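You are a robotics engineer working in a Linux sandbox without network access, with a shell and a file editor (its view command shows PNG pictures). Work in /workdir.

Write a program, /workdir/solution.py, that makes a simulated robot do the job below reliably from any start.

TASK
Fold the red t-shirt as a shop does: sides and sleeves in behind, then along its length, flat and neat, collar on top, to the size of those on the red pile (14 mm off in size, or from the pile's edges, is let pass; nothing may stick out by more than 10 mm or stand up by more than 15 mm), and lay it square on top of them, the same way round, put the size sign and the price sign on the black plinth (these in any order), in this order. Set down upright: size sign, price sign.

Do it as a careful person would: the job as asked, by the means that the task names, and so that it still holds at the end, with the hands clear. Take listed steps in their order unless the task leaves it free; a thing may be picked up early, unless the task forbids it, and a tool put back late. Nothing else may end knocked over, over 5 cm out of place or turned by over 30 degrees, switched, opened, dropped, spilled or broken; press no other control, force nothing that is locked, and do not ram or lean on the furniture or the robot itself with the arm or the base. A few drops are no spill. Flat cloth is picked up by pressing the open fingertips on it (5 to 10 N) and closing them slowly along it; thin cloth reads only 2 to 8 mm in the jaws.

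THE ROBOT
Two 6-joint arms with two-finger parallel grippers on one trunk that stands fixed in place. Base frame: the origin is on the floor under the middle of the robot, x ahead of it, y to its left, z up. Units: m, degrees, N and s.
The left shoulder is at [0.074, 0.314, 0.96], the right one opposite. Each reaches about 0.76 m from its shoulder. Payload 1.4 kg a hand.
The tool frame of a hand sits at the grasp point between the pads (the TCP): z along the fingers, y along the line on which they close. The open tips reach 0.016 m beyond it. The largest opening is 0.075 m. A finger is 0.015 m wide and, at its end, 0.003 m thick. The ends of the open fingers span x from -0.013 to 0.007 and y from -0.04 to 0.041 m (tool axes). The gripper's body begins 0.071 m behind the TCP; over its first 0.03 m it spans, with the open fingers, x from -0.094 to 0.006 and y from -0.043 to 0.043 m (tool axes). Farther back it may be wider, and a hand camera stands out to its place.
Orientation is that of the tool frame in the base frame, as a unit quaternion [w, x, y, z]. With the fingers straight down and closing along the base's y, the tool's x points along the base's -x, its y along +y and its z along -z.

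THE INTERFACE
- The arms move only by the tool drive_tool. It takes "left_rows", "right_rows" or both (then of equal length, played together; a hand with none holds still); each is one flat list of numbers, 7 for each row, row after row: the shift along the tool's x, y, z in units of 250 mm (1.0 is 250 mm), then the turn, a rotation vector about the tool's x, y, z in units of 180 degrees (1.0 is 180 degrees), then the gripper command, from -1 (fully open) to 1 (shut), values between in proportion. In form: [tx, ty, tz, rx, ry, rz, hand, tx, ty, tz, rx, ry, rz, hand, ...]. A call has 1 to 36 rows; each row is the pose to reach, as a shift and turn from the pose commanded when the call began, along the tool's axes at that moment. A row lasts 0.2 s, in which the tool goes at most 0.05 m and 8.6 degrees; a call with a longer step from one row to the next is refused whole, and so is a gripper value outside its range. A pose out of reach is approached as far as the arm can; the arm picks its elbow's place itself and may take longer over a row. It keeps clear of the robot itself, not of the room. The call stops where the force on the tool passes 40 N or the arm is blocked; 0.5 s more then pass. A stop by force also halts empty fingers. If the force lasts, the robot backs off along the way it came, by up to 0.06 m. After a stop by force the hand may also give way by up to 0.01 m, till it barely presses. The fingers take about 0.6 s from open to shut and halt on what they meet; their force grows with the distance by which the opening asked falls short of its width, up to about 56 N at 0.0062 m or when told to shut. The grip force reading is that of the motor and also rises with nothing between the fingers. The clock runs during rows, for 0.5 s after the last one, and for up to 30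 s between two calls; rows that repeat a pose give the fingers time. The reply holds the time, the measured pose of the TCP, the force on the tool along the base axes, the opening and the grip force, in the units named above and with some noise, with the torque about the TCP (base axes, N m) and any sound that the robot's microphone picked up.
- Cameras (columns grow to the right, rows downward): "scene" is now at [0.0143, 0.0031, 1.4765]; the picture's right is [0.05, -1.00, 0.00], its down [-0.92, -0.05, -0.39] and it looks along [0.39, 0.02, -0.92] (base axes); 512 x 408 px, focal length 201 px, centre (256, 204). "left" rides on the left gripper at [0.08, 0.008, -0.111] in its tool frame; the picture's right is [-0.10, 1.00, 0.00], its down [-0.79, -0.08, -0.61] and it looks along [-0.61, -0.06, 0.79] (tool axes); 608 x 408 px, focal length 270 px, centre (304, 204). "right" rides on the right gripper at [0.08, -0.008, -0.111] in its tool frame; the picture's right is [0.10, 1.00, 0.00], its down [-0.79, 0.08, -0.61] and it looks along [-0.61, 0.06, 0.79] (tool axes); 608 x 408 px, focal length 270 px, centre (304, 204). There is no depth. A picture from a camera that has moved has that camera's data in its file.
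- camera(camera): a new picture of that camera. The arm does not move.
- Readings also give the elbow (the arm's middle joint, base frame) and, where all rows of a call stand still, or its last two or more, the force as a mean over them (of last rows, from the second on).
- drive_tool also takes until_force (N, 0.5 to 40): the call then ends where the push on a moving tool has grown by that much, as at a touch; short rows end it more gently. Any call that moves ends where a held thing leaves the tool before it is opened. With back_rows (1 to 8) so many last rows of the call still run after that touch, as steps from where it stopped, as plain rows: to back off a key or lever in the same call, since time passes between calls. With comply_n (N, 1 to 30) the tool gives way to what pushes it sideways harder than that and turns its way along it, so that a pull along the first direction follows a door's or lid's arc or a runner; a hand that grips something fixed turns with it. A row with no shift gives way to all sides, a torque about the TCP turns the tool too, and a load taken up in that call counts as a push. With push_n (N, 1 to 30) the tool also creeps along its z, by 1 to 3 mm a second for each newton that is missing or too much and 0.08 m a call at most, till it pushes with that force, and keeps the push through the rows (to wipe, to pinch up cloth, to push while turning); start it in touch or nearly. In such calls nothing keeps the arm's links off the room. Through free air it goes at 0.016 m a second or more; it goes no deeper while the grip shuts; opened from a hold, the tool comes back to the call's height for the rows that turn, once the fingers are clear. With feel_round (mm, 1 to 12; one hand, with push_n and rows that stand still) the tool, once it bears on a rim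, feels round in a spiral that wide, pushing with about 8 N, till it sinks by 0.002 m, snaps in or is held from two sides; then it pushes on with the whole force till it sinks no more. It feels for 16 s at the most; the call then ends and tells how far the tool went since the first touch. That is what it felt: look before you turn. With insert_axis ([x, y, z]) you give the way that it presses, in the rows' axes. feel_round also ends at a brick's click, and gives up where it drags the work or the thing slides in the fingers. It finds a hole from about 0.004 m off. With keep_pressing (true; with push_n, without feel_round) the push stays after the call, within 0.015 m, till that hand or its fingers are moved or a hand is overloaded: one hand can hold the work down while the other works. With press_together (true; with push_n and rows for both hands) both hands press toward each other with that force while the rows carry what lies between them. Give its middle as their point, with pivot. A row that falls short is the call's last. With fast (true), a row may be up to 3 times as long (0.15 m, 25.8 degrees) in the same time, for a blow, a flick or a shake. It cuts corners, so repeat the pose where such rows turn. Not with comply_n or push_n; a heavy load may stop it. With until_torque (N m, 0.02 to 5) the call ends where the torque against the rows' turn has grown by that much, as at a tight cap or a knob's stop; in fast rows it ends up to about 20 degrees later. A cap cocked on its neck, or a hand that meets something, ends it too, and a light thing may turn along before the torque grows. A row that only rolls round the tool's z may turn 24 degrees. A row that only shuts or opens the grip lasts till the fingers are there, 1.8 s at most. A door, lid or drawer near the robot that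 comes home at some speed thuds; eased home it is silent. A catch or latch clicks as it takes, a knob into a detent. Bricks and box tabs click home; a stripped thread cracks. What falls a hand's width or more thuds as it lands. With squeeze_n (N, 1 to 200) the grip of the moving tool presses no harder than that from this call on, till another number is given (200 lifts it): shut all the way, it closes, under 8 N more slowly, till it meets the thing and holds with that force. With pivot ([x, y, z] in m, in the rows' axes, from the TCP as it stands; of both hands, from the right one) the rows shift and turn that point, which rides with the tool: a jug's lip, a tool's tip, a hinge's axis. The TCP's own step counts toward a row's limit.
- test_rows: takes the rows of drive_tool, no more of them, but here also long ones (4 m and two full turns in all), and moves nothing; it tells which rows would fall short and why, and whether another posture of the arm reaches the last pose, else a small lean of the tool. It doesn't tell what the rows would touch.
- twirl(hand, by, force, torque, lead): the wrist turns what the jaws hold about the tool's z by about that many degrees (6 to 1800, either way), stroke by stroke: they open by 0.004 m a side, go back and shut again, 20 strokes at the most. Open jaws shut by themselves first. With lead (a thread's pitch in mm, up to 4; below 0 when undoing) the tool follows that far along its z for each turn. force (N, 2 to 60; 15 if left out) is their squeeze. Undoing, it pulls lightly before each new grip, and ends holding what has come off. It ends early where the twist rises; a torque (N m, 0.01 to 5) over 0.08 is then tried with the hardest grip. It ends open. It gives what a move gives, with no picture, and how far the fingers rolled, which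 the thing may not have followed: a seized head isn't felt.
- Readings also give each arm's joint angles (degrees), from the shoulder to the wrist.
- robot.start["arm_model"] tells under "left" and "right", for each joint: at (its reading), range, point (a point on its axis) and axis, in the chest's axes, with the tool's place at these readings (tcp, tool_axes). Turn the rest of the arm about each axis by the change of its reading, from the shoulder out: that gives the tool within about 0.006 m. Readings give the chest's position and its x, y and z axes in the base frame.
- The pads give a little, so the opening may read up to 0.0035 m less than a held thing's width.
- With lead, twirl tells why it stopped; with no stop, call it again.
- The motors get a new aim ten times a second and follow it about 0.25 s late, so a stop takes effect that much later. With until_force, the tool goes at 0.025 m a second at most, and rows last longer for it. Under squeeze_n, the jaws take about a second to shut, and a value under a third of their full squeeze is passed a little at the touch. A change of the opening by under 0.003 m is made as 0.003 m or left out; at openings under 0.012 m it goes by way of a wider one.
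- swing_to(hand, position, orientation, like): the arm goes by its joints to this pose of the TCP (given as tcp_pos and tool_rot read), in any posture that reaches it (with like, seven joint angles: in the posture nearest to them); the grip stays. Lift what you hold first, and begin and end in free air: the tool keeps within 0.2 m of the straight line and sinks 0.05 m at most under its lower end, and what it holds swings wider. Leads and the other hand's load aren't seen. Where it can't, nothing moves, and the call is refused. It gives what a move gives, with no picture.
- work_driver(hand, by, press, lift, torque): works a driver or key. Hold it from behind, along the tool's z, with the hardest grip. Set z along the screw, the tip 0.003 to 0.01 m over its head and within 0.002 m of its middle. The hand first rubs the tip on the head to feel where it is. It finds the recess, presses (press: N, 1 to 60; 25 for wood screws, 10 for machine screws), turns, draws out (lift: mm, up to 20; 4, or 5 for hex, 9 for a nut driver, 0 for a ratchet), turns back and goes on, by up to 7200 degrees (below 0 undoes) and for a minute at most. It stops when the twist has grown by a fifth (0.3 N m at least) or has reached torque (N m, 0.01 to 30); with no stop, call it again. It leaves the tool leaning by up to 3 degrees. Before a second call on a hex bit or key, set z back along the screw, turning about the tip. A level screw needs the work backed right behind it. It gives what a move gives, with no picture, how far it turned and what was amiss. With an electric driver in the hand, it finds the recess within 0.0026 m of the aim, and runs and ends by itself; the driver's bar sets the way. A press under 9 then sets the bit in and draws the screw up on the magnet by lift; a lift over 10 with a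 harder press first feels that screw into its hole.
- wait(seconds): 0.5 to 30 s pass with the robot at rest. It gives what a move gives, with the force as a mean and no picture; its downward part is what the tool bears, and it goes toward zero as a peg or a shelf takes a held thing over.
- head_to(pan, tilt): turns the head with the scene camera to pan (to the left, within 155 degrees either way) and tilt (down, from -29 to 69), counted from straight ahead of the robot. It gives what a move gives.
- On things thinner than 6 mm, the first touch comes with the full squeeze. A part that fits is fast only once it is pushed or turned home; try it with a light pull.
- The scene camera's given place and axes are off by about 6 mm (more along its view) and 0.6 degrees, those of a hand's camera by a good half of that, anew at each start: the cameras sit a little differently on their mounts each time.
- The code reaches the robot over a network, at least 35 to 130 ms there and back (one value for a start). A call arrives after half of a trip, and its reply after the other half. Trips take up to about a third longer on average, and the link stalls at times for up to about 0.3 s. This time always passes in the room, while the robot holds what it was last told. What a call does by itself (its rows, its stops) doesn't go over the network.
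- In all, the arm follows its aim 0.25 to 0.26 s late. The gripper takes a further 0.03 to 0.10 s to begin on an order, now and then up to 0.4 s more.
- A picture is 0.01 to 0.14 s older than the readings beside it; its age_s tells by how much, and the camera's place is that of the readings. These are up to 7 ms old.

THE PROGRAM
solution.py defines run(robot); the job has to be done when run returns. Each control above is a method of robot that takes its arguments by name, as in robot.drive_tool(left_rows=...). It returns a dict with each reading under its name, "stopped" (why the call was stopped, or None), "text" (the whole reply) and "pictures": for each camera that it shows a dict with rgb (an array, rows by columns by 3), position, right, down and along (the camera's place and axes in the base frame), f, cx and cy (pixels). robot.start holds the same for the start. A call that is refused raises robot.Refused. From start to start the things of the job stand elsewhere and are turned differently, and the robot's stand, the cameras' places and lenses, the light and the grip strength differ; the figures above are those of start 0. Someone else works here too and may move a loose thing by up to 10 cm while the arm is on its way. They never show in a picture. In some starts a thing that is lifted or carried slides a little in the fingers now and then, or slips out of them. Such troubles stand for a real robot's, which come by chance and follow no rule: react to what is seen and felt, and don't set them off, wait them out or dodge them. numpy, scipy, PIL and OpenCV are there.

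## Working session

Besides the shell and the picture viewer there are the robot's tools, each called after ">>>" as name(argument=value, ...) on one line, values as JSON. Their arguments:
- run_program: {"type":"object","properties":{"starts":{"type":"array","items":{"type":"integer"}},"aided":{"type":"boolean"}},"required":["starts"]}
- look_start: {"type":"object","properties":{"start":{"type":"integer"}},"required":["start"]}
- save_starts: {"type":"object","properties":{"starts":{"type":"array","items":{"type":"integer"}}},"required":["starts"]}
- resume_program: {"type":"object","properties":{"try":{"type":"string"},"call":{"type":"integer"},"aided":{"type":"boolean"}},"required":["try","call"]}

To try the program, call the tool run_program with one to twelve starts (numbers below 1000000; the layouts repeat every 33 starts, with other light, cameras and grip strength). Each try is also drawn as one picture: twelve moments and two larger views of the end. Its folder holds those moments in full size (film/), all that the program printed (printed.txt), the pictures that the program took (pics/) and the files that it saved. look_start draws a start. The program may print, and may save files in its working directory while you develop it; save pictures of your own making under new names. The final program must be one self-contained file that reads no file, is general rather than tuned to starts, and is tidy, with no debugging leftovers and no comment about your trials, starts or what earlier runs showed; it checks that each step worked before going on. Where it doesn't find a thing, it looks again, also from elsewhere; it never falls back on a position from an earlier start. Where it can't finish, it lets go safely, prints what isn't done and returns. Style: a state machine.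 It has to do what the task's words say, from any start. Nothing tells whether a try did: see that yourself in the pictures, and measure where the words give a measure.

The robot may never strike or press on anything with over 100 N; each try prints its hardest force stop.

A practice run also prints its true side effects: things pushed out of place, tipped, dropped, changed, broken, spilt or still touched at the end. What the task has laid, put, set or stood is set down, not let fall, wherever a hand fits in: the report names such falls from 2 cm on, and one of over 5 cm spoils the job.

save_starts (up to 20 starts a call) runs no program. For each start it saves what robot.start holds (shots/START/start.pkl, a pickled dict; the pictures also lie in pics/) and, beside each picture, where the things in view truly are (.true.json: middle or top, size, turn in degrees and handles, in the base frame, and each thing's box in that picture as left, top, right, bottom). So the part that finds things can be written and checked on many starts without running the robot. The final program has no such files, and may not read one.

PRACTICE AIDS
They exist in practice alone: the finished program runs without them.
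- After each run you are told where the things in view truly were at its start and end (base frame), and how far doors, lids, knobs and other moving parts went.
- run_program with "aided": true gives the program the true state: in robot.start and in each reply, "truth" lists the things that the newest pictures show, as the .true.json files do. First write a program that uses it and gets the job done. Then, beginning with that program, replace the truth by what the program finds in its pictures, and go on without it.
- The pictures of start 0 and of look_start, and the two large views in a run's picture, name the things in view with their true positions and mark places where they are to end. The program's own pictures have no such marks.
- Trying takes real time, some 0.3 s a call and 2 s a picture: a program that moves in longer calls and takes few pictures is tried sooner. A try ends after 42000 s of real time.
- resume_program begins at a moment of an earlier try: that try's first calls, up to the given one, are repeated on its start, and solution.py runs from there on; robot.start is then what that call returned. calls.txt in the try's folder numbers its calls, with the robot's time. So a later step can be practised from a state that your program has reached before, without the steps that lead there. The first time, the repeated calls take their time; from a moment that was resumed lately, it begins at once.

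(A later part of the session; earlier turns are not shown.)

```bash
cd /workdir && cat src/c_cal.py src/d_arms.py
```

```text
# ---------------------------------------------------------------- calibration

ARM_MEAN = np.r_[0, -0.02, 0.005, 0, 0, 0, 0.014, 0.004, 0.008, 0.003, 0, 0, 0]
ARM_SPREAD = np.r_[0.012, 0.012, 0.012, 0.04, 0.04, 0.06, 0.006, 0.005, 0.005, 0.003, 0.003, 0.003, 0.006]
MOUNT_SPREAD = np.r_[0.004, 0.004, 0.006, 0.006, 0.006, 0.006]
HAND_CAMERA = vec(0.08, 0, -0.111)
FINGER_ENDS = np.array([(0.006, -0.039, 0.0155), (0.006, 0.039, 0.0155)])


def mount_model(view, about):
    """How a camera's shift and turn on its mount move the view, as a shift of `about` and a turn."""
    return np.block([[view.axes, np.cross(view.axes.T, about - view.origin).T], [np.zeros((3, 3)), view.axes]])


def survey_poses(hand, shirt, count):
    """Poses from which the hand's camera sees the shirt, chosen to show the arm's errors best."""
    rng = np.random.default_rng(0)
    candidates = []
    for _ in range(1500):
        rot = attitude(rng.uniform(-130, 130), rng.uniform(-15, 45), rng.uniform(-30, 30))
        aim = shirt.at(rng.uniform(0.08, 0.22), rng.uniform(-0.06, 0.06))
        pos = aim - rot @ (vec(-0.35, 0, 0.94) * rng.uniform(0.2, 0.34) + HAND_CAMERA)
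        posture = Posture(hand, pos, rot)
        if posture.reachable(0.02) and pos[2] > TABLE + 0.12 and min(pos[0], posture.cuff[0]) > 0.24:
            candidates.append((posture, posture.error_model() / vec(2, 2, 2, 8, 8, 8)[:, None] * 1000))
    if len(candidates) < count:
        raise Failed(f"the {hand} hand can't get a view of the t-shirt")
    known, chosen = np.diag(ARM_SPREAD**-2), []
    for _ in range(count):
        gains = [np.linalg.slogdet(known + model.T @ model)[1] for _, model in candidates]
        posture, model = candidates.pop(int(np.argmax(gains)))
        known += model.T @ model
        chosen.append(posture)
    return sorted(chosen, key=lambda posture: posture.joints[5] * -SIGN[hand])


def find_finger_ends(views, expected):
    """The pixels of the open fingers' ends: the top of what stays dark in all the views."""
    still = np.percentile([view.rgb.max(-1) for view in views], 85, axis=0)
    found = []
    for column, row in np.round(expected).astype(int):
        patch = still[row - 30:row + 40, column - 25:column + 26]
        labels, _ = ndimage.label(patch < (patch.min() + np.median(patch[:10])) / 2)
        rows, columns = np.nonzero(labels == np.bincount(labels[labels > 0]).argmax())
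        found.append((column - 25 + columns[rows <= rows.min() + 1].mean(), row - 30 + rows.min() - 0.5))
    return np.array(found)


class Calibration:
    """Where hands and cameras truly are, given the readings."""

    def __init__(self):
        self.arm = {hand: ARM_MEAN.copy() for hand in HANDS}
        self.mount = {camera: np.zeros(6) for camera in HANDS + ("scene",)}

    def error(self, hand, pos, rot):
        return Posture(hand, pos, rot).error_model() @ self.arm[hand]

    def to_true(self, hand, pos, rot):
        error = self.error(hand, pos, rot)
        return pos + error[:3], exp_turn(error[3:]) @ rot

    def to_read(self, hand, pos, rot):
        read = pos, rot
        for _ in range(3):
            error = self.error(hand, *read)
            read = pos - error[:3], exp_turn(-error[3:]) @ rot
        return read

    def view(self, camera, view, pose):
        if camera == "scene":
            return view.corrected(self.mount[camera])
        return view.corrected(self.mount[camera], self.error(camera, *pose), pose[0])

    def fit(self, shots, shirt):
        """Adjusts all errors till every shot (camera, view, pose) shows the open shirt in one place.

        Gives the shirt's frame and the share of each shot's edge points that fit.
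        """
        blocks = [self.arm["left"], self.mount["left"], self.arm["right"], self.mount["right"], self.mount["scene"]]
        columns = {"left": np.arange(19), "right": np.arange(19, 38), "scene": np.arange(38, 44)}
        mean = np.r_[ARM_MEAN, np.zeros(6), ARM_MEAN, np.zeros(12)]
        spread = np.r_[ARM_SPREAD, MOUNT_SPREAD, ARM_SPREAD, MOUNT_SPREAD, 0.015, 0.015, 0.02, 0.012, 0.012, 0.012]
        edges = [view.cloth_edges() for _, view, _ in shots]
        edges = [e[::len(e) // 250 + 1] for e in edges]
        fingers = {}
        for hand in HANDS:
            own = [shot for shot in shots if shot[0] == hand]
            _, view, (pos, rot) = own[0]
            ends = pos + FINGER_ENDS @ rot.T
            fingers[hand] = view, ends, find_finger_ends([shot[1] for shot in own], view.project(ends))

        for scale in (20, 15, 10, 6, 4, 2, 1.5, 1, 0.7, 0.7, 0.7, 0.7):
            normal = np.diag(np.r_[spread**-2, 1, 1, 1])
            pull = np.r_[(mean - np.concatenate(blocks)) / spread**2, 0, 0, 0]
            shares = []
            for (camera, raw, pose), pixels in zip(shots, edges):
                view = self.view(camera, raw, pose)
                points = view.lift(pixels, CLOTH)
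                local = shirt.local(points)
                offset, outward, distance = polygon_offsets(local, SHIRT)
                rays = points - view.origin
                slope = outward @ shirt.axes[:, :2].T
                slope[:, 2] = -(slope * rays).sum(1) / rays[:, 2]
                about = view.origin if pose is None else pose[0]
                model = mount_model(view, about)
                if pose is not None:
                    model = np.hstack([Posture(camera, *pose).error_model(), model])
                rows = np.zeros((len(points), 47))
                rows[:, columns[camera]] = np.hstack([slope, np.cross(points - about, slope)]) @ model
                rows[:, 44:] = np.column_stack([-outward, outward[:, 0] * local[:, 1] - outward[:, 1] * local[:, 0]])
                per_metre = view.focal / (rays @ view.axes[:, 2]) / np.linalg.norm(slope, axis=1)
                near = (distance < 0.04) & off_cuffs(local)
                weight = 0.1 * near * per_metre**2 / (1 + (offset * per_metre / scale) ** 2)
                normal += rows.T @ (rows * weight[:, None])
                pull -= rows.T @ (weight * offset)
                shares.append((distance < 0.004).sum() / max(near.sum(), 30))
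            for hand, (raw, ends, pixels) in fingers.items():
                miss = (raw.corrected(self.mount[hand]).project(ends) - pixels).ravel()
                rows = np.zeros((4, 47))
                for k, nudge in enumerate(np.eye(6) * 1e-4):
                    nudged = (raw.corrected(self.mount[hand] + nudge).project(ends) - pixels).ravel()
                    rows[:, columns[hand][13 + k]] = (nudged - miss) / 1e-4
                weight = 1 / (1 + (np.abs(miss).max() / (3 * scale + 3)) ** 2)
                normal += weight * rows.T @ rows
                pull -= weight * rows.T @ miss
            step = np.linalg.solve(normal, pull)
            for block, change in zip(blocks, np.split(step, (13, 19, 32, 38, 44))):
                block += change
            shirt = shirt.moved(step[44], step[45], np.degrees(step[46]))
        return shirt, np.array(shares)


# ---------------------------------------------------------------- arms

ROW_SECONDS, ROW_SHIFT, ROW_TURN, MAX_ROWS = 0.2, 0.045, 7.5, 36
PARK = vec(65, 15, 85, 78, 0, 0)


class Arms:
    """Moves the fingertips in the calibrated frame."""

    def __init__(self, robot):
        self.robot = robot
        self.calibration = Calibration()
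        self.reading = robot.wait(seconds=0.5)
        self.aim = {hand: self.read_pose(hand) for hand in HANDS}
        self.opening = {hand: self.width(hand) for hand in HANDS}

    def read_pose(self, hand):
        w, x, y, z = self.reading[hand + "_tool_rot"]
        return np.array(self.reading[hand + "_tcp_pos"], float), Rotation.from_quat([x, y, z, w]).as_matrix()

    def width(self, hand):
        return self.reading[hand + "_gripper_width"]

    def tip(self, hand, pose=None):
        """Where the fingertips are, and the tool's attitude."""
        pos, rot = self.calibration.to_true(hand, *(pose or self.read_pose(hand)))
        return pos + rot @ TIP, rot

    def target(self, hand):
        """Where the fingertips were last sent."""
        return self.tip(hand, self.aim[hand])

    def shot(self, camera):
        view = View(self.robot.camera(camera=camera)["pictures"][camera])
        return camera, view, None if camera == "scene" else self.read_pose(camera)

    def look(self, camera):
        return self.calibration.view(*self.shot(camera))

    def play(self, rows, **options):
        """Plays each hand's rows of (position, attitude, opening), given as the readings count them."""
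        for first in range(0, len(next(iter(rows.values()))), MAX_ROWS):
            arguments = {}
            for hand, own in rows.items():
                part, (start, axes) = own[first:first + MAX_ROWS], self.aim[hand]
                arguments[hand + "_rows"] = np.concatenate(
                    [np.r_[(pos - start) @ axes / 0.25, log_turn(axes.T @ rot) / np.pi,
                           np.clip(1 - 2 * opening / FULL_OPEN, -1, 1)] for pos, rot, opening in part]).tolist()
                self.aim[hand], self.opening[hand] = part[-1][:2], part[-1][2]
            self.reading = self.robot.drive_tool(**arguments, **options)
            if self.reading["stopped"] or not all(self.arrived(hand) for hand in rows):
                self.aim.update({hand: self.read_pose(hand) for hand in rows})
                return False
        return True

    def arrived(self, hand):
        """Whether the hand is near its aim, after some time to catch up."""
        for _ in range(3):
            (pos, rot), (aim, axes) = self.read_pose(hand), self.aim[hand]
            if np.linalg.norm(pos - aim) < 0.02 and np.linalg.norm(log_turn(rot.T @ axes)) < 0.12:
                return True
            self.reading = self.robot.wait(seconds=0.5)
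        return False

    def follow(self, paths, opening=None, speed=0.15, **options):
        """Takes each hand's fingertips straight through poses of (tip, attitude); the opening changes on the way."""
        stations = {hand: [self.aim[hand]] + [self.calibration.to_read(hand, tip - rot @ TIP, rot) for tip, rot in path]
                    for hand, path in paths.items()}
        legs = {hand: [(pos, rot, to - pos, log_turn(rot.T @ to_rot)) for (pos, rot), (to, to_rot) in zip(own, own[1:])]
                for hand, own in stations.items()}
        counts = np.ceil(np.max([[max(np.linalg.norm(shift) / min(speed * ROW_SECONDS, ROW_SHIFT),
                                      np.degrees(np.linalg.norm(twist)) / ROW_TURN, 1) for _, _, shift, twist in own]
                                 for own in legs.values()], axis=0))
        rows = {}
        for hand, own in legs.items():
            poses = [(pos + shift * f, rot @ exp_turn(twist * f))
                     for (pos, rot, shift, twist), count in zip(own, counts) for f in np.arange(1, count + 1) / count]
            first = self.opening[hand]
            openings = np.linspace(first, first if opening is None else opening, len(poses) + 1)[1:]
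            rows[hand] = [(*pose, width) for pose, width in zip(poses, openings)]
        return self.play(rows, **options)

    def move(self, hand, tip, rot=None, **options):
        return self.follow({hand: [(tip, self.target(hand)[1] if rot is None else rot)]}, **options)

    def shift(self, steps, **options):
        """Moves each hand by its step, leaning it where the arm is too short."""
        paths = {}
        for hand, step in steps.items():
            tip, rot = self.target(hand)
            tips = [tip + step * f for f in np.linspace(0, 1, int(np.linalg.norm(step) / 0.03) + 2)[1:]]
            paths[hand] = [(t, lean_to_reach(hand, t, rot)) for t in tips]
        longest = max(map(len, paths.values()))
        return self.follow({hand: path + path[-1:] * (longest - len(path)) for hand, path in paths.items()}, **options)

    def trim(self, hand, tip, within=0.0015, **options):
        """Takes out what the soft joints fall short of `tip`."""
        for _ in range(3):
            miss = tip - self.tip(hand)[0]
            if np.linalg.norm(miss) < within:
                break
            self.move(hand, self.target(hand)[0] + np.clip(miss, -0.006, 0.006), **options)

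    def grip(self, hands, opening, rows=1, **options):
        return self.play({hand: [(*self.aim[hand], opening)] * rows for hand in hands}, **options)

    def height(self, hand):
        return self.tip(hand)[0][2] - TABLE

    def rise(self, hands, height, **options):
        """Lifts the fingertips to `height` over the table."""
        return self.shift({hand: UP * max(height - self.height(hand), 0) for hand in hands}, **options)

    def swing(self, hand, joints, opening=None):
        """Goes to a posture by the joints, keeping above the things on the table."""
        start = Posture(hand, *self.aim[hand]).joints
        ends = [self.aim[hand][0][2], forward(hand, joints)[0][2]]
        for count in range(2, 200):
            fractions = np.linspace(0, 1, count)
            poses = []
            for f in (fractions + 0.5 - 0.5 * np.cos(np.pi * fractions)) / 2:
                posture = start + (joints - start) * f
                while forward(hand, posture)[0][2] < min(min(ends) + 0.1 * np.sin(np.pi * f), TABLE + 0.16) - 0.002:
                    posture[1] -= 0.25
                poses.append(forward(hand, posture))
            if all(np.linalg.norm(a[0] - b[0]) < ROW_SHIFT and np.degrees(np.linalg.norm(log_turn(a[1].T @ b[1])))
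                   < ROW_TURN for a, b in zip(poses, poses[1:])):
                break
        opening = self.opening[hand] if opening is None else opening
        if not self.play({hand: [(*pose, opening) for pose in poses[1:]]}):
            raise Failed(f"the {hand} arm was stopped on its way")

    def travel(self, hand, tip, rot, opening=None):
        posture = Posture(hand, *self.calibration.to_read(hand, tip - rot @ TIP, rot))
        if not posture.reachable(0.005):
            raise Failed(f"the {hand} hand can't reach {np.round(tip, 2)}")
        self.swing(hand, posture.joints, opening)

    def park(self, hand):
        self.swing(hand, PARK * (SIGN[hand], 1, 1, 1, 1, 1))
```

```bash
cd /workdir && cat src/e_fold.py dev/dbg.py dev/h11.py dev/h12.py
```

```text
# ---------------------------------------------------------------- folding

CUFF_LOW, CUFF_TOP = HALF_SHIRT[2], HALF_SHIRT[3]
CUFF_SLANT = bearing(CUFF_TOP - CUFF_LOW)
PINCH_OPENING = 0.03
HOLDS = 0.001  # the jaws read more than this with cloth between them
FOLD_EDGE = 0.005  # height of a fold's outermost line


def strip_outline(width):
    half = np.vstack([[(0, width / 2), (np.interp(width / 2, (0.0545, 0.1145), (0.3444, 0.3183)), width / 2)],
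                      HALF_SHIRT[7:]])
    return np.vstack([half, [(0.341, 0)], half[::-1] * (1, -1)])


def fit_line(along, across):
    """Slope and offset of the line through most of the points, and the scatter of them all about it."""
    if len(along) < 8:
        raise Failed("an edge of the t-shirt is hidden")
    slope, offset = stats.siegelslopes(across, along)
    return slope, offset, np.percentile(np.abs(across - slope * along - offset), 85)


def side_line(local, sign, span=(0.012, 0.15)):
    on_side = (local[:, 0] > span[0]) & (local[:, 0] < span[1]) & (np.abs(sign * local[:, 1] - 0.1) < 0.06)
    return fit_line(local[on_side, 0], sign * local[on_side, 1])


def least_tilt(hand, tip, yaw, slack=0.016):
    for tilt in range(48):
        if reachable(hand, tip, attitude(yaw, tilt), slack):
            return tilt
    raise Failed(f"the {hand} hand can't reach {np.round(tip, 2)}")


def pinch(arms, grips, opening=PINCH_OPENING, depth=0.007):
    """Sets one fingertip on the cloth and one beside its edge, and draws the outer one to the inner one.

    Each hand's grip is a point on the edge, the direction into the cloth and the hand's attitude.
    """
    middles = {hand: edge + inward * (opening / 2 - 0.004) for hand, (edge, inward, _) in grips.items()}
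    for hand, (_, _, rot) in grips.items():
        arms.travel(hand, middles[hand] + 0.05 * UP, rot, opening)
    for height, speed in ((0.008, 0.08), (-depth, 0.03)):
        arms.follow({hand: [(middles[hand] + height * UP, rot)] for hand, (_, _, rot) in grips.items()}, speed=speed)
    arms.play({hand: [(arms.aim[hand][0] + inward * opening / 2 * min(1.2 * shut, 1), arms.aim[hand][1],
                       opening * (1 - shut)) for shut in (0.18, 0.36, 0.54, 0.7, 1, 1)]
               for hand, (_, inward, _) in grips.items()})
    return all(arms.width(hand) > HOLDS for hand in grips)


def fold_side(arms, shirt, hand, width, arc=0.55, bow=0.015, first=(-0.012, 0.02), sweep=0.012, eyaw=-CUFF_SLANT):
    """Folds the hand's side over by its sleeve, till the shirt is `width` wide."""
    sign = SIGN[hand]
    cuff = shirt.at(*(CUFF_LOW + 0.3 * (CUFF_TOP - CUFF_LOW)) * (1, sign))
    yaw = shirt.yaw + sign * CUFF_SLANT
    rot = attitude(yaw, least_tilt(hand, cuff + 0.05 * UP, yaw))
    if not pinch(arms, {hand: (cuff, -sign * rot[:, 1], rot)}):
        raise Failed("pinch")

    def unmoved(local):
        own = sign * local[:, 1]
        return ((local[:, 0] < 0.004) | ((own > 0.12) & (local[:, 0] < 0.15))
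                | ((own < 0.05) & (local[:, 0] > 0.33) & (own > -0.05))
                | ((own < 0.05) & off_cuffs(local) & (width > 0.2)))

    view = arms.look("scene")
    shirt = fit_outline(view.lift(view.cloth_edges(), CLOTH), shirt, SHIRT, unmoved, (0.005, 0.002, 0.002))[0]
    u, v = shirt.local(arms.tip(hand)[0]) * (1, sign)
    radius = v - WIDTH / 2
    goal = vec(u + first[0], WIDTH / 2 - radius + first[1])
    poses, tilt = [], least_tilt(hand, cuff, yaw)
    for share in np.linspace(0, 1, 13)[1:]:
        over, up = (1 - np.cos(np.pi * share)) / 2, np.sin(np.pi * share)
        tip = shirt.at(u + (goal[0] - u) * share - bow * up, sign * (v + (goal[1] - v) * over),
                       arc * radius * up + 0.018 * share)
        yaw = shirt.yaw + sign * (CUFF_SLANT + (eyaw - CUFF_SLANT) * over)
        tilt = max(tilt, least_tilt(hand, tip, yaw, 0.016 + 0.012 * share))
        poses.append((tip, attitude(yaw, tilt)))
    arms.follow({hand: poses}, speed=0.1)
    rot = poses[-1][1]

    for _ in range(4):
        view = arms.look("scene")
        local = shirt.local(view.lift(view.cloth_edges(), FOLD_EDGE))
        own, other = side_line(local, sign), side_line(local, -sign)
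        slope, surplus = own[0] + other[0] - 0.01, own[1] + other[1] + 0.25 * (own[0] + other[0]) - width
        profile(arms, shirt, 'held', v=view); log('   slope %.3f surplus %.1f scatter %.1f' % (slope, surplus * 1000, own[2] * 1000), (shirt.local(arms.tip(hand)[0]) * (1, sign) - (u, WIDTH / 2 - radius)) * 1000)
        if own[2] > 0.004:
            raise Failed("the side did not turn over down to the hem")
        step = vec(np.clip(-0.14 * slope, -0.004, 0.012), np.clip(-1.5 * surplus, -0.025, 0))
        if np.abs(step).max() < 0.003:
            break
        tip = arms.target(hand)[0] + shirt.axes @ vec(step[0], sign * step[1], 0)
        rot = lean_to_reach(hand, tip, rot, rot[:, 1])
        arms.move(hand, tip, rot, speed=0.04)
    smooth_out(arms, (hand,), -sign * rot[:, 1], sweep, 0.06)
    return shirt


def smooth_out(arms, hands, direction, height, stroke):
    """Lets go and brushes on over the cloth, which lays the pinched edge flat."""
    arms.shift({hand: UP * (height - arms.height(hand)) for hand in hands}, opening=PINCH_OPENING)
    for _ in range(2):
        arms.shift({hand: UP * np.clip(height - arms.height(hand), -0.004, 0.004) + direction * stroke / 2
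                    for hand in hands}, speed=0.06)
    arms.rise(hands, 0.09)

# ======== development aids
import time, pickle
np.set_printoptions(precision=4,suppress=True,linewidth=170)
T0=time.time()
LOG=open('log.txt','w',buffering=1)
def log(*a): LOG.write(' '.join(str(x) for x in a)+'\n')
_play=Arms.play
NC=[0]; TEXT=[]
class Spy:
    def __init__(s,r): s.r=r
    def __getattr__(s,k):
        f=getattr(s.r,k)
        if k in('start','Refused'): return f
        def g(**kw):
            NC[0]+=1; r=f(**kw)
            if k=='drive_tool': TEXT.append(r['text'])
            return r
        return g
_init=Arms.__init__
def init(self,robot): _init(self,Spy(robot))
Arms.__init__=init
def play(self,rows,**o):
    TEXT.clear(); ok=_play(self,rows,**o); l=self.reading
    extra=[x[:250] for x in '\n'.join(TEXT).split('\n') if x and not x.startswith(('left_','right_','chest','head','t:','left joints','right joints'))]
    for hand,rr in rows.items():
        want=rr[-1][0]; tip,R=self.tip(hand)
        log(f"  #{NC[0]} t={l['t']} {hand[0]} n={len(rr)} tip={((tip-UP*TABLE)*1000).round(1)} d={((self.read_pose(hand)[0]-want)*1000).round(0)} z={R[:,2].round(2)} F={l[hand+'_force']} w={l[hand+'_gripper_width']*1000:.1f} gf={l[hand+'_finger_force']} wall={time.time()-T0:.0f}",o or '',extra or '','' if ok else 'NOTOK')
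    return ok
Arms.play=play
_shot=Arms.shot
NS=[0]
def snap(arms,cam,name):
    r=arms.robot.camera(camera=cam); v=arms.calibration.view(cam,View(r['pictures'][cam]),None if cam=='scene' else arms.read_pose(cam))
    keep(v,cam,name); arms.truth={t['name']:t for t in r.get('truth') or []}
    if cam=='scene' and 'red t-shirt' in arms.truth:
        t=arms.truth['red t-shirt']; log('   truth',t['centre'],'top',t['top_z'],t['own_corners'],t['neck'])
    return v
def keep(v,cam,name):
    import json
    NS[0]+=1; f='v%02d_%s_%s'%(NS[0],name,cam[0]); cv2.imwrite(f+'.png',v.rgb[:,:,::-1])
    json.dump(dict(position=v.origin.tolist(),right=v.axes[:,0].tolist(),down=v.axes[:,1].tolist(),along=v.axes[:,2].tolist(),f=v.focal,cx=v.centre[0]+.5,cy=v.centre[1]+.5),open(f+'.json','w'))
    log('  pic',f)
def fr(F): return '(%.4f %.4f %.1f)'%(F.origin[0],F.origin[1],F.yaw)
def dump_cal(c): return repr({k:{h:[round(float(x),5) for x in v] for h,v in d.items()} for k,d in (('arm',c.arm),('mount',c.mount))})
def load_cal(arms,d):
    arms.calibration.arm={h:np.array(v) for h,v in d['arm'].items()}; arms.calibration.mount={h:np.array(v) for h,v in d['mount'].items()}
def calibrate(robot,n=8):
    arms=Arms(robot)
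    for h in HANDS: arms.park(h)
    arms.reading=arms.robot.head_to(pan=-5,tilt=58)
    shots=[arms.shot('scene')]; shirt=find_open_shirt(shots[0][1]); log('shirt0',fr(shirt))
    for h in HANDS:
        for p in survey_poses(h,shirt,n):
            arms.swing(h,p.joints,FULL_OPEN); shots.append(arms.shot(h))
        arms.park(h)
    arms.shots=shots
    shirt,sh=arms.calibration.fit(shots,shirt); log('shirt',fr(shirt),sh.round(2)); log('CAL',dump_cal(arms.calibration))
    return arms,shirt

import os
STARTS=[[0.2837, 0.5717, 0.9529, 0.2706, -0.0386, 0.9528], [0.2627, 0.465, 0.9527, 0.3092, -0.1258, 0.9528], [0.3018, 0.2535, 0.9526, 0.271, -0.038, 0.9523], [0.2418, 0.484, 0.9947, 0.3116, -0.1209, 0.9526], [0.2962, 0.5597, 0.9504, 0.3238, -0.0749, 0.9528], [0.3171, 0.2347, 0.9523, 0.2691, -0.0476, 0.9525], [0.2754, 0.446, 0.9517, 0.3596, -0.1631, 0.9527], [0.2704, 0.4466, 0.9771, 0.2535, -0.1001, 1.0156], [0.2689, 0.4486, 0.9746, 0.3356, -0.2083, 0.9916], [0.3613, 0.1593, 0.9524, 0.3097, -0.1227, 0.9523], [0.259, 0.4713, 0.9524, 0.3106, -0.1197, 0.9532], [0.2043, 0.5155, 1.0173, 0.2682, -0.053, 0.99], [0.1956, 0.523, 1.0189, 0.2735, -0.0126, 0.9526], [0.2599, 0.4667, 0.9851, 0.3187, -0.099, 0.9529], [0.3405, 0.5087, 0.9516, 0.2848, -0.1738, 1.0223], [0.2995, 0.1465, 1.0016, 0.2629, -0.0734, 0.9819], [0.3204, 0.2309, 0.9893, 0.2701, -0.0404, 0.9529], [0.3212, 0.2297, 0.989, 0.3132, -0.1143, 0.9528], [0.3161, 0.1073, 0.9526, 0.2579, -0.0879, 1.0172], [0.3075, 0.1316, 0.9526, 0.358, -0.1664, 0.9526], [0.2822, 0.4315, 1.0134, 0.3285, -0.2192, 0.9525], [0.2898, 0.1653, 0.9863, 0.2643, -0.0722, 1.0041], [0.3475, 0.1863, 0.9525, 0.3227, -0.0891, 0.9526], [0.3438, 0.1928, 0.9527, 0.3213, -0.0862, 0.9531], [0.239, 0.486, 1.0262, 0.2658, -0.0683, 0.9903], [0.2748, 0.4418, 1.0188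, 0.3802, -0.2326, 0.9527], [0.3633, 0.4701, 0.9503, 0.306, -0.2498, 1.0243], [0.3579, 0.3735, 0.9525, 0.273, -0.0185, 0.9849], [0.3171, 0.1026, 0.9527, 0.349, -0.1812, 0.9528], [0.2882, 0.1679, 0.9993, 0.3263, -0.0739, 0.9526], [0.2307, 0.4991, 0.9758, 0.2691, -0.0456, 0.9523], [0.2215, 0.5039, 0.9752, 0.2713, -0.0271, 0.9526], [0.1927, 0.522, 1.0281, 0.2721, -0.0238, 0.9528]]
def layout(robot):
    p=np.r_[robot.start['left_tcp_pos'],robot.start['right_tcp_pos']]
    return int(np.argmin(np.linalg.norm(np.array(STARTS)-p,axis=1)))
def number(): return int(os.getcwd().split('start')[-1])
def sideview(arms,hand,aim,yaw,name,dist=0.13,h=0.045):
    tip=aim-turn('z',yaw)[:,0]*dist+UP*h; rot=attitude(yaw,47)
    arms.travel(hand,tip+UP*0.07,rot,FULL_OPEN); arms.move(hand,tip,rot); v=snap(arms,hand,name); arms.move(hand,tip+UP*0.07,rot); return v

def profile(arms,shirt,name,cam='scene',v=None):
    v=v or snap(arms,cam,name); l=shirt.local(v.lift(v.cloth_edges(),0.005)); out=[]
    for s in (1,-1):
        row=[]
        for u in (0.02,0.07,0.12,0.17,0.22,0.27,0.31):
            m=(np.abs(l[:,0]-u)<0.012)&(l[:,1]*s>0.04)&(l[:,1]*s<0.16)
            row.append(np.median(l[m,1]*s)*1000 if m.sum()>2 else np.nan)
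        out.append(row)
    out=np.array(out); f=lambda r:' '.join('%4.0f'%x for x in r)
    log('  PROF %-14s'%name,'L',f(out[0]),'| R',f(out[1]),'| W',f(out.sum(0)))
def look(self,cam): return snap(self,cam,'look')
Arms.look=look

def truth_frames(arms,shirt):
    true=Frame((0.3275,0.0375),-3.1)
    pile=Frame(shirt.at(*true.local(vec(0.522,-0.304))),-6+shirt.yaw-true.yaw); log('pile',fr(pile)); return pile

def resumed(robot,logfile):
    arms=Arms(robot)
    for line in open('/workdir/runs/'+logfile+'/log.txt'):
        if line.startswith('CAL'): load_cal(arms,eval(line[4:]))
    for h in HANDS: arms.aim[h]=forward(h,PARK*(SIGN[h],1,1,1,1,1))
    return arms
def counter():
    try: k=int(open('/workdir/dev/counter').read())
    except Exception: k=0
    open('/workdir/dev/counter','w').write(str(k+1)); return k
HALF_PACKAGE=np.array([(-89,78),(0,80),(72,78),(86,45),(80,20)])/1000
PACKAGE=np.vstack([HALF_PACKAGE,HALF_PACKAGE[::-1]*(1,-1)])
def between(a,b,s): return Frame(a.origin+(b.origin-a.origin)*s,a.yaw+(b.yaw-a.yaw)*s)
def drag(arms,hand,frames,heading,height,above,speed=0.08,opening=FULL_OPEN):
    """heading: of the hand relative to the frames"""
    path=[between(a,b,s) for a,b in zip(frames,frames[1:]) for s in np.linspace(0,1,int(max(np.linalg.norm(a.origin-b.origin)/0.02,abs(a.yaw-b.yaw)/7))+2)[1:]]
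    tilt=max(least_tilt(hand,f.at(0,0,height),f.yaw+heading,0.02) for f in frames[:1]+path); log('drag tilt',tilt)
    f=frames[0]; rot=attitude(f.yaw+heading,tilt)
    arms.travel(hand,f.at(0,0,above+0.05),lean_to_reach(hand,f.at(0,0,above+0.05),rot,slack=0.02),opening)
    arms.move(hand,f.at(0,0,above+0.005),rot,speed=0.08); arms.move(hand,f.at(0,0,height),rot,speed=0.04)
    arms.follow({hand:[(f.at(0,0,height),attitude(f.yaw+heading,tilt)) for f in path]},speed=speed)
    arms.rise([hand],above+0.06)

def slide_on(arms,pk,pile,lift=0.075,opening=0.03,ug=0.0,zrel=0.018,over=0.0,sweep=0.02):
    log('SLIDE',{k:v for k,v in locals().items() if isinstance(v,(float,int,str,tuple))})
    h='right'
    v=arms.look('scene'); l=pk.local(block_edges(v,pk,PACKAGE,0.022))
    side=np.median(l[(l[:,1]<-0.05)&(np.abs(l[:,0]-ug)<0.02),1]); log('side',side)
    e=pk.at(ug,side); tilt=least_tilt(h,e+0.05*UP,pk.yaw,0.02); rot=attitude(pk.yaw,tilt)
    if not pinch(arms,{h:(e,rot[:,1],rot)},opening): raise Failed('pinch')
    snap(arms,h,'grip')
    g=pk.local(arms.tip(h)[0]); log('g',g)
    def pose(F,v,z):
        t=F.at(g[0],v,z); return t,attitude(F.yaw,max(tilt,least_tilt(h,t,F.yaw,0.02)))
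    a=pk; b=pile.moved(0,WIDTH+0.03)
    arms.follow({h:[pose(between(a,b,s),g[1],0.015+(lift-0.015)*s**2) for s in np.linspace(0,1,7)[1:]]},speed=0.06)
    snap(arms,h,'lifted'); snap(arms,'left','lifted')
    arms.follow({h:[pose(pile,0.04,lift)]},speed=0.06); snap(arms,h,'half'); snap(arms,'left','half')
    arms.follow({h:[pose(pile,0.0,lift),pose(pile,g[1]+0.02,PILE_TOP+zrel+0.004),pose(pile,g[1]-over,PILE_TOP+zrel)]},speed=0.06); snap(arms,h,'laid'); snap(arms,'left','laid')
    arms.shift({h:-pile.axes[:,1]*0.013},opening=0.03,speed=0.02)
    smooth_out(arms,(h,),-pile.axes[:,1],PILE_TOP+sweep,0.04)
    snap(arms,h,'free'); arms.park(h); snap(arms,'left','free'); snap(arms,'scene','final')
```

```bash
cd /workdir && cat dev/h15.py dev/h16.py dev/h17.py dev/h19.py dev/e19.py; head -40 dev/h18.py
```

```text
def find_strip(arms,guess):
    v=arms.look('scene'); P=strip_outline(WIDTH)
    m=view_blob(v,guess.at(0.18,0)); sc,f=match_outline(v,m,P,FOLD_EDGE,guess.yaw+np.arange(-45,46,3))
    f,n=fit_outline(v.lift(v.cloth_edges(),FOLD_EDGE),f,P); log('strip',fr(f),n,sc); return f
def view_blob(v,p):
    labels,_=ndimage.label(v.red_mask()); c,r=np.round(v.project(p)).astype(int); return labels==labels[r,c]
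def shoulder_point(local,s,vg):
    p=local*(1,s); p=p[(p[:,0]>0.27)&(p[:,0]<0.38)&(p[:,1]>0.046)&(p[:,1]<0.074)]
    d=p@vec(-1,1)/2**.5; n=p@vec(1,1)/2**.5; sl,off=stats.siegelslopes(n,d)
    ang=45-np.degrees(np.arctan(sl))  # bearing of the outward normal
    t=vec(-1+sl,1+sl); p0=off*vec(1,1)/2**.5; e=p0+t*(vg-p0[1])/t[1]
    return e,ang
def shoulder_fold(arms,strip,vg=0.06,top=0.05,zend=0.03,sweep=0.027,spread=0.004,m=0.1725,depth=0.008,speed=0.12,opening=0.034,h1=95,inset=0.002,short=0.012,stroke=0.035):
    log('SH',{k:v for k,v in locals().items() if isinstance(v,(float,int,str,tuple))})
    v=arms.look('scene'); local=strip.local(v.lift(v.cloth_edges(),FOLD_EDGE)); grips={}; h0={}; tilt={}
    for h in HANDS:
        s=SIGN[h]; e,ang=shoulder_point(local,s,vg); log(h,e,ang); h0[h]=90-np.clip(ang,25,42)
        edge=strip.at(e[0],s*e[1]); yaw=strip.yaw-s*h0[h]
        tilt[h]=max(30,least_tilt(h,edge+0.04*UP,yaw,0.018)); rot=attitude(yaw,tilt[h]); inward=-s*rot[:,1]
        grips[h]=(edge+inward*inset-turn('z',yaw)[:,0]*0.004,inward,rot)
    ok=pinch(arms,grips,opening,depth)
    snap(arms,'right','sh')
    if not ok: raise Failed('shoulder pinch')
    g={h:strip.local(arms.tip(h)[0]) for h in HANDS}; log(' g',g,tilt); u0=np.mean([g[h][0] for h in HANDS])
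    R=u0-m; paths={h:[] for h in HANDS}
    for sh in np.linspace(0,1,17)[1:]:
        over=(1-np.cos(np.pi*sh))/2; z=np.interp(over,(0,0.03,0.12,0.85,1),(0,0.6*top,top,top,zend))
        for h in HANDS:
            s=SIGN[h]; goal=2*m-g[h][0]+short
            tip=strip.at(g[h][0]+(goal-g[h][0])*over,g[h][1]+s*spread*min(1,3*sh),z)
            paths[h].append((tip,lean_to_reach(h,tip,attitude(strip.yaw-(h0[h]+(h1-h0[h])*over)*s,tilt[h]+(32-tilt[h])*over),slack=0.016)))
    for a,b in ((0,6),(6,10),(10,16)):
        arms.follow({h:paths[h][a:b] for h in HANDS},speed=speed); snap(arms,'left','at%d'%b)
    snap(arms,'scene','end')
    smooth_out(arms,HANDS,-strip.axes[:,0],sweep,stroke)
    for h in HANDS: arms.park(h)
    return strip.moved(0.08,0,180)
def flip2(arms,E,half,L,vg=0.056,top=0.14,over=0.0,pull=0.25,speed=0.22,tilt=33,opening=0.03,zend=0.018,spread=0.003,depth=0.007,fast=0,shape=1.0,sweep=0.024):
    """E: origin in the middle of the pinched edge, heading into the package (away from the robot)"""
    log('FLIP2',{k:v for k,v in locals().items() if isinstance(v,(float,int,str,tuple))})
    rots={h:attitude(E.yaw-90*SIGN[h],tilt) for h in HANDS}; ahead=E.axes[:,0]
    ok=pinch(arms,{h:(E.at(0,vg*SIGN[h]),ahead,rots[h]) for h in HANDS},opening,depth)
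    snap(arms,'right','grip')
    if not ok: raise Failed('pinch')
    g={h:E.local(arms.tip(h)[0]) for h in HANDS}; log(' g',g); u0=np.mean([g[h][0] for h in HANDS])
    back=max(E.at(u0,0)[0]-pull,0)
    arms.follow({h:[(E.at(u0-min(back,0.02),g[h][1],0.012),rots[h]),(E.at(u0-back,g[h][1],0.02),rots[h])] for h in HANDS},speed=0.08)
    E=E.moved(-back,0); span=2*(L-u0)+over; paths={h:[] for h in HANDS}
    n=fast or 12
    for sh in np.linspace(0,1,n+1)[1:]:
        ov,up=(1-np.cos(np.pi*sh))/2,np.sin(np.pi*sh)**shape if sh<1 else 0
        for h in HANDS:
            t=E.at(u0+span*ov,g[h][1]+SIGN[h]*spread*min(1,3*sh),top*up+0.02*(1-sh)*(1-up)+zend*sh*(1-up))
            paths[h].append((t,lean_to_reach(h,t,rots[h],slack=0.016)))
    if fast: arms.play({h:[(*arms.calibration.to_read(h,t-r@TIP,r),0) for t,r in p+p[-1:]] for h,p in paths.items()},fast=True)
    else: arms.follow(paths,speed=speed)
    snap(arms,'right','laid'); snap(arms,'scene','laid')
    arms.shift({h:ahead*0.013 for h in HANDS},opening=0.03,speed=0.02)
    smooth_out(arms,HANDS,ahead,sweep,0.03)
    for h in HANDS: arms.park(h)
    return E.moved(u0+span-0.07,0,180)
def fold_edge(arms,pk):
    v=arms.look('scene'); l=pk.local(block_edges(v,pk,PACKAGE,0.022))
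    m=(l[:,0]<-0.06)&(np.abs(l[:,1])<0.06); sl,off,sc=fit_line(l[m,1],l[m,0]); log('fold edge',sl,off,sc)
    return pk.moved(off,0,-np.degrees(sl))
def overhead(arms,hand,point,dist=0.27):
    """camera above the point"""
    best=None
    for yaw in range(-120,121,15):
      for tilt in range(-10,30,5):
        rot=attitude(yaw,tilt); ray=rot@unit(vec(-0.45,0,0.9)); cam=point-ray*dist; pos=cam-rot@HAND_CAMERA
        P=Posture(hand,pos,rot)
        if P.reachable(0.022) and np.all(np.abs(P.joints)<(135,107,163,79,70,108)) and (best is None or ray[2]<best[0]): best=(ray[2],pos+rot@TIP,rot)
    arms.travel(hand,best[1],best[2],FULL_OPEN)
def measure(arms,F,name,z=0.0,hand='left'):
    overhead(arms,hand,F.at(0,0,z))
    v=snap(arms,hand,name+'top'); l=F.local(v.lift(v.cloth_edges(),z+0.01)); l=l[np.abs(l).max(1)<0.15]
    if len(l)>5:
        (cx,cy),(a,b),ang=cv2.minAreaRect((l*1000).astype(np.float32)); log('MEAS',name,fr(F),round(cx),round(cy),round(a),round(b),round(ang,1))
    t=F.at(0,0,z+0.11)+vec(0,0.13*SIGN[hand],0); arms.travel(hand,t,lean_to_reach(hand,t,attitude(-90*SIGN[hand],40)),FULL_OPEN); snap(arms,hand,name+'side'); arms.park(hand)
    snap(arms,'scene',name)
def pinch2(arms,grips,opening,depth,back=0.5):
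    middles={h:e+i*(opening/2-0.004) for h,(e,i,_) in grips.items()}
    for h,(_,_,rot) in grips.items(): arms.travel(h,middles[h]+0.05*UP,rot,opening)
    arms.follow({h:[(middles[h]+0.012*UP,r)] for h,(_,_,r) in grips.items()},speed=0.08)
    arms.follow({h:[(middles[h]+0.005*UP,r),(middles[h]-depth*UP-back*(depth+0.003)*unit(r[:,2]*(1,1,0)),r)] for h,(_,_,r) in grips.items()},speed=0.03)
    arms.play({h:[(arms.aim[h][0]+i*opening/2*min(1.2*s,1),arms.aim[h][1],opening*(1-s)) for s in (0.18,0.36,0.54,0.7,1,1)] for h,(_,i,_) in grips.items()})
    return all(arms.width(h)>HOLDS for h in grips)
def turn_over(arms,pk,vg=0.06,tilt=27,opening=0.028,depth=0.005,out=0.0,spread=0.003,lift=0.0,over=0.03,zend=0.022,sweep=0.026,stroke=0.04,speed=0.15,yaw_end=0,pull=0.27):
    """pk: the face-down package with its collar toward the robot"""
    log('TURN',{k:v for k,v in locals().items() if isinstance(v,(float,int,str,tuple))})
    v=arms.look('scene'); F=Frame(pk.origin,wrap(pk.yaw+180)); l=F.local(block_edges(v,pk,PACKAGE,0.022))
    fold=np.median(l[(l[:,0]>0.06)&(np.abs(l[:,1])<0.055),0])
    end={h:np.median(l[(l[:,0]<-0.04)&(np.abs(l[:,1]-SIGN[h]*vg)<0.008),0]) for h in HANDS}; log('fold',fold,'end',end)
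    rots={h:attitude(F.yaw-90*SIGN[h],tilt) for h in HANDS}; ahead=F.axes[:,0]
    ok=pinch2(arms,{h:(F.at(end[h]-out,vg*SIGN[h]),ahead,rots[h]) for h in HANDS},opening,depth)
    snap(arms,'right','grip'); snap(arms,'left','grip')
    if not ok: raise Failed('pinch')
    g={h:F.local(arms.tip(h)[0]) for h in HANDS}; log(' g',g); u0=np.mean([g[h][0] for h in HANDS]); L=fold-u0
    def pose(u,z,wide=1): 
        out={}
        for h in HANDS:
            t=F.at(g[h][0]+u,g[h][1]+SIGN[h]*spread*wide,z); out[h]=(t,lean_to_reach(h,t,rots[h],slack=0.016))
        return out
    back=max(F.at(u0,0)[0]-pull,0); top=L+0.01+lift
    P=[pose(-back*s+(L-0.0)*(1-np.cos(a))*0.75,top*np.sin(a),s) for s in np.linspace(0,1,7)[1:] for a in [s*np.pi/2]]
    mid=-back+0.75*L
    P+=[pose(mid+(L+over)*su,zend+(top-zend)*sz) for su,sz in ((0.15,1),(0.35,0.9),(0.55,0.7),(0.75,0.42),(0.9,0.18),(1,0))]
    arms.follow({h:[p[h] for p in P[:7]] for h in HANDS},speed=speed); snap(arms,'right','hang')
    arms.follow({h:[p[h] for p in P[7:]] for h in HANDS},speed=speed)
    snap(arms,'right','laid'); snap(arms,'scene','laid')
    arms.shift({h:ahead*0.013 for h in HANDS},opening=0.03,speed=0.02); snap(arms,'right','open')
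    smooth_out(arms,HANDS,ahead,sweep,stroke)
    for h in HANDS: arms.park(h)
    return F.moved(u0+mid+L+over-0.05,0)
HALF_STRIP=np.vstack([np.array([(0,73),(100,79),(180,81),(270,76),(315,68)])/1000,HALF_SHIRT[7:]])
STRIP=np.vstack([HALF_STRIP,[(0.341,0)],HALF_STRIP[::-1]*(1,-1)])
ONE_SIDE=np.vstack([HALF_STRIP,[(0.341,0)],HALF_SHIRT[::-1]*(1,-1)])
SHOULDER=HALF_SHIRT[6]
def refit(arms,shirt,hand,view=None,touched=False):
    view=view or arms.look('scene'); sign=SIGN[hand]
    keep=lambda l:((l[:,0]<0.004)|(sign*l[:,1]<0.045)|(not touched))&off_cuffs(l)
    return fit_outline(view.lift(view.cloth_edges(),0.003),shirt,SHIRT if hand=='left' else ONE_SIDE,keep,(0.005,0.003,0.002))[0]
def find_sleeve(view,shirt,sign):
    points=view.lift(view.cloth_edges(),0.003); keep=lambda l:(sign*l[:,1]>0.148)&(l[:,0]>0.18); fits=[]
    points=points[(sign*shirt.local(points)[:,1]>0.12)&(shirt.local(points)[:,0]>0.12)]
    for swing in (0,10,20):
        sh=SHOULDER*(1,sign); fits.append(fit_outline(points,shirt.moved(*sh,sign*swing).moved(*-sh),SHIRT,keep,(0.01,0.005,0.002)))
    f,n=max(fits,key=lambda f:f[1]); log('  sleeve',fr(f),n,len(points),'swing %.1f'%(sign*(f.yaw-shirt.yaw))); return f
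def carry(arms,hand,shirt,goal,top,end,headings,speed=0.1,count=12,early=1.0):
    sign=SIGN[hand]; start=shirt.local(arms.tip(hand)[0])*(1,sign); poses=[]
    tilt=np.degrees(np.arccos(-arms.target(hand)[1][2,2]))
    for share in np.linspace(0,1,count+1)[1:]:
        over,up=(1-np.cos(np.pi*share))/2,np.sin(np.pi*share)
        u,v=start+(goal-start)*(min(1,early*share),over)
        tip=shirt.at(u,sign*v,top*up+end*share); yaw=shirt.yaw+sign*np.interp(over,(0,1),headings)
        tilt=max(tilt,least_tilt(hand,tip,yaw,0.016+0.012*share)); poses.append((tip,attitude(yaw,tilt)))
    return poses
def fold_corner(arms,shirt,hand,half=0.078,u=0.022,du=0.0):
    sign=SIGN[hand]; rot=attitude(shirt.yaw,0)
    if not pinch(arms,{hand:(shirt.at(u,sign*0.1346),-sign*rot[:,1],rot)}): raise Failed('corner pinch')
    u,v=shirt.local(arms.tip(hand)[0])*(1,sign)
    arms.follow({hand:carry(arms,hand,shirt,vec(u+du,2*half-v),0.6*(v-half),0.016,(0,0),count=8)},speed=0.08)
    smooth_out(arms,(hand,),-sign*rot[:,1],0.011,0.03)
def fold_sleeve(arms,shirt,hand,view,half=0.078,s=0.6,du=0.0,dv=0.018,arc=0.55,sweep=0.013,end=0.018,early=1.0,eyaw=-CUFF_SLANT,stroke=0.05,watch=False):
    kw('SLEEVE',locals())
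    sign=SIGN[hand]; sleeve=find_sleeve(view,shirt,sign); other='left' if hand=='right' else 'right'
    cuff=sleeve.at(*(CUFF_LOW+s*(CUFF_TOP-CUFF_LOW))*(1,sign)); yaw=sleeve.yaw+sign*CUFF_SLANT
    rot=attitude(yaw,least_tilt(hand,cuff+0.05*UP,yaw))
    if watch:
        t=shirt.at(0.17,-sign*0.19,0.06); arms.travel(other,t+0.04*UP,lean_to_reach(other,t+0.04*UP,attitude(sign*70,50)),FULL_OPEN); arms.shift({other:-0.03*UP})
    if not pinch(arms,{hand:(cuff,-sign*rot[:,1],rot)}): raise Failed('cuff pinch')
    u,v=sleeve.local(arms.tip(hand)[0])*(1,sign); log('  grip',u,v)
    poses=carry(arms,hand,shirt,vec(u+du,2*half-v+dv),arc*(v-half),end,(sign*(yaw-shirt.yaw),eyaw),early=early)
    if watch:
        arms.follow({hand:poses[:6]},speed=0.1); snap(arms,other,'w1'); arms.follow({hand:poses[6:]},speed=0.1); snap(arms,other,'w2')
    else: arms.follow({hand:poses},speed=0.1)
    profile(arms,shirt,'held')
    smooth_out(arms,(hand,),-sign*poses[-1][1][:,1],sweep,stroke)
    if watch: snap(arms,other,'w3'); arms.rise([other],0.12); arms.park(other)
def fold_sides(arms,shirt,cdu=0.0,sweeps=(0.013,0.016),ends=(0.018,0.018),**k):
    for hand,sw,end in zip(HANDS,sweeps,ends):
        if hand=='right': shirt=refit(arms,shirt,hand,view)
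        fold_corner(arms,shirt,hand,du=cdu); arms.park(hand)
        view=arms.look('scene'); shirt=refit(arms,shirt,hand,view,True); profile(arms,shirt,'corner',v=view)
        fold_sleeve(arms,shirt,hand,view,sweep=sw,end=end,**k); arms.park(hand)
        view=snap(arms,'scene',hand+'done'); profile(arms,shirt,hand+'done',v=view)
    strip,n=fit_outline(view.lift(view.cloth_edges(),FOLD_EDGE),shirt,STRIP); log('strip',fr(strip),n); return strip
def run(robot):
    k=number()//33-24
    arms,shirt=calibrate(robot)
    try:
        du,dv=[(-0.012,0.022),(0.0,0.018)][k//3%2]
        strip=fold_sides(arms,shirt,s=[0.45,0.65,0.82][k%3],du=du,dv=dv,arc=[0.5,0.8][k//6],watch=k in(3,4,5,10))
        strip_view(arms,strip)
        a=strip.moved(0.07,0); b=Frame((0.265+0.07,0.01),0)
        drag(arms,'left',[a,b],-90,-0.003,0.02,0.08); arms.park('left')
        strip=find_strip(arms,b.moved(-0.07,0))
        pk=shoulder_fold(arms,strip,top=0.075,m=0.176)
        measure(arms,pk,'final')
    except Exception as e:
        import traceback; log(traceback.format_exc())
def kw(name,d): log(name,{k:v for k,v in d.items() if isinstance(v,(float,int,str,tuple))})
def unmoved_for(sign,width):
    def unmoved(local):
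        own = sign * local[:, 1]
        return ((local[:, 0] < 0.004) | ((own > 0.12) & (local[:, 0] < 0.15))
                | ((own < 0.05) & (local[:, 0] > 0.33) & (own > -0.05))
                | ((own < 0.05) & off_cuffs(local) & (width > 0.2)))
    return unmoved
def side2(arms,shirt,hand,half,mode='back',back=0.02,first=(0.0,0.02),sweep=0.013,taper=0.0,share0=0.3,arc=0.55,bow=0.015,stroke=0.06):
    kw('SIDE',locals())
    sign=SIGN[hand]; width=half+(0.1346 if hand=='left' else half)
    if mode=='before': corner(arms,shirt,hand,half-taper)
    cuff = shirt.at(*(CUFF_LOW + share0 * (CUFF_TOP - CUFF_LOW)) * (1, sign))
    yaw = shirt.yaw + sign * CUFF_SLANT
    rot = attitude(yaw, least_tilt(hand, cuff + 0.05 * UP, yaw))
    if not pinch(arms, {hand: (cuff, -sign * rot[:, 1], rot)}): raise Failed("pinch")
    view = arms.look("scene")
    shirt = fit_outline(view.lift(view.cloth_edges(), CLOTH), shirt, SHIRT, unmoved_for(sign,width), (0.005, 0.002, 0.002))[0]
    u, v = shirt.local(arms.tip(hand)[0]) * (1, sign)
    radius = v - half
    goal = vec(u + first[0], half - radius + first[1])
    poses, tilt = [], least_tilt(hand, cuff, yaw)
    for share in np.linspace(0, 1, 13)[1:]:
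        over, up = (1 - np.cos(np.pi * share)) / 2, np.sin(np.pi * share)
        tip = shirt.at(u + (goal[0] - u) * share - bow * up, sign * (v + (goal[1] - v) * over), arc * radius * up + 0.018 * share)
        yaw = shirt.yaw + sign * (CUFF_SLANT - 2*CUFF_SLANT * over)
        tilt = max(tilt, least_tilt(hand, tip, yaw, 0.016 + 0.012 * share))
        poses.append((tip, attitude(yaw, tilt)))
    arms.follow({hand: poses}, speed=0.1)
    rot = poses[-1][1]
    def step_by(step):
        nonlocal rot
        tip = arms.target(hand)[0] + shirt.axes @ vec(step[0], sign * step[1], 0)
        rot = lean_to_reach(hand, tip, rot, rot[:, 1]); arms.move(hand, tip, rot, speed=0.04)
    if mode=='back':
        for _ in range(4):
            view = arms.look("scene")
            local = shirt.local(view.lift(view.cloth_edges(), FOLD_EDGE))
            own, other = side_line(local, sign), side_line(local, -sign)
            slope = own[0] - taper/0.2; surplus=own[1]+0.2*own[0]-half
```

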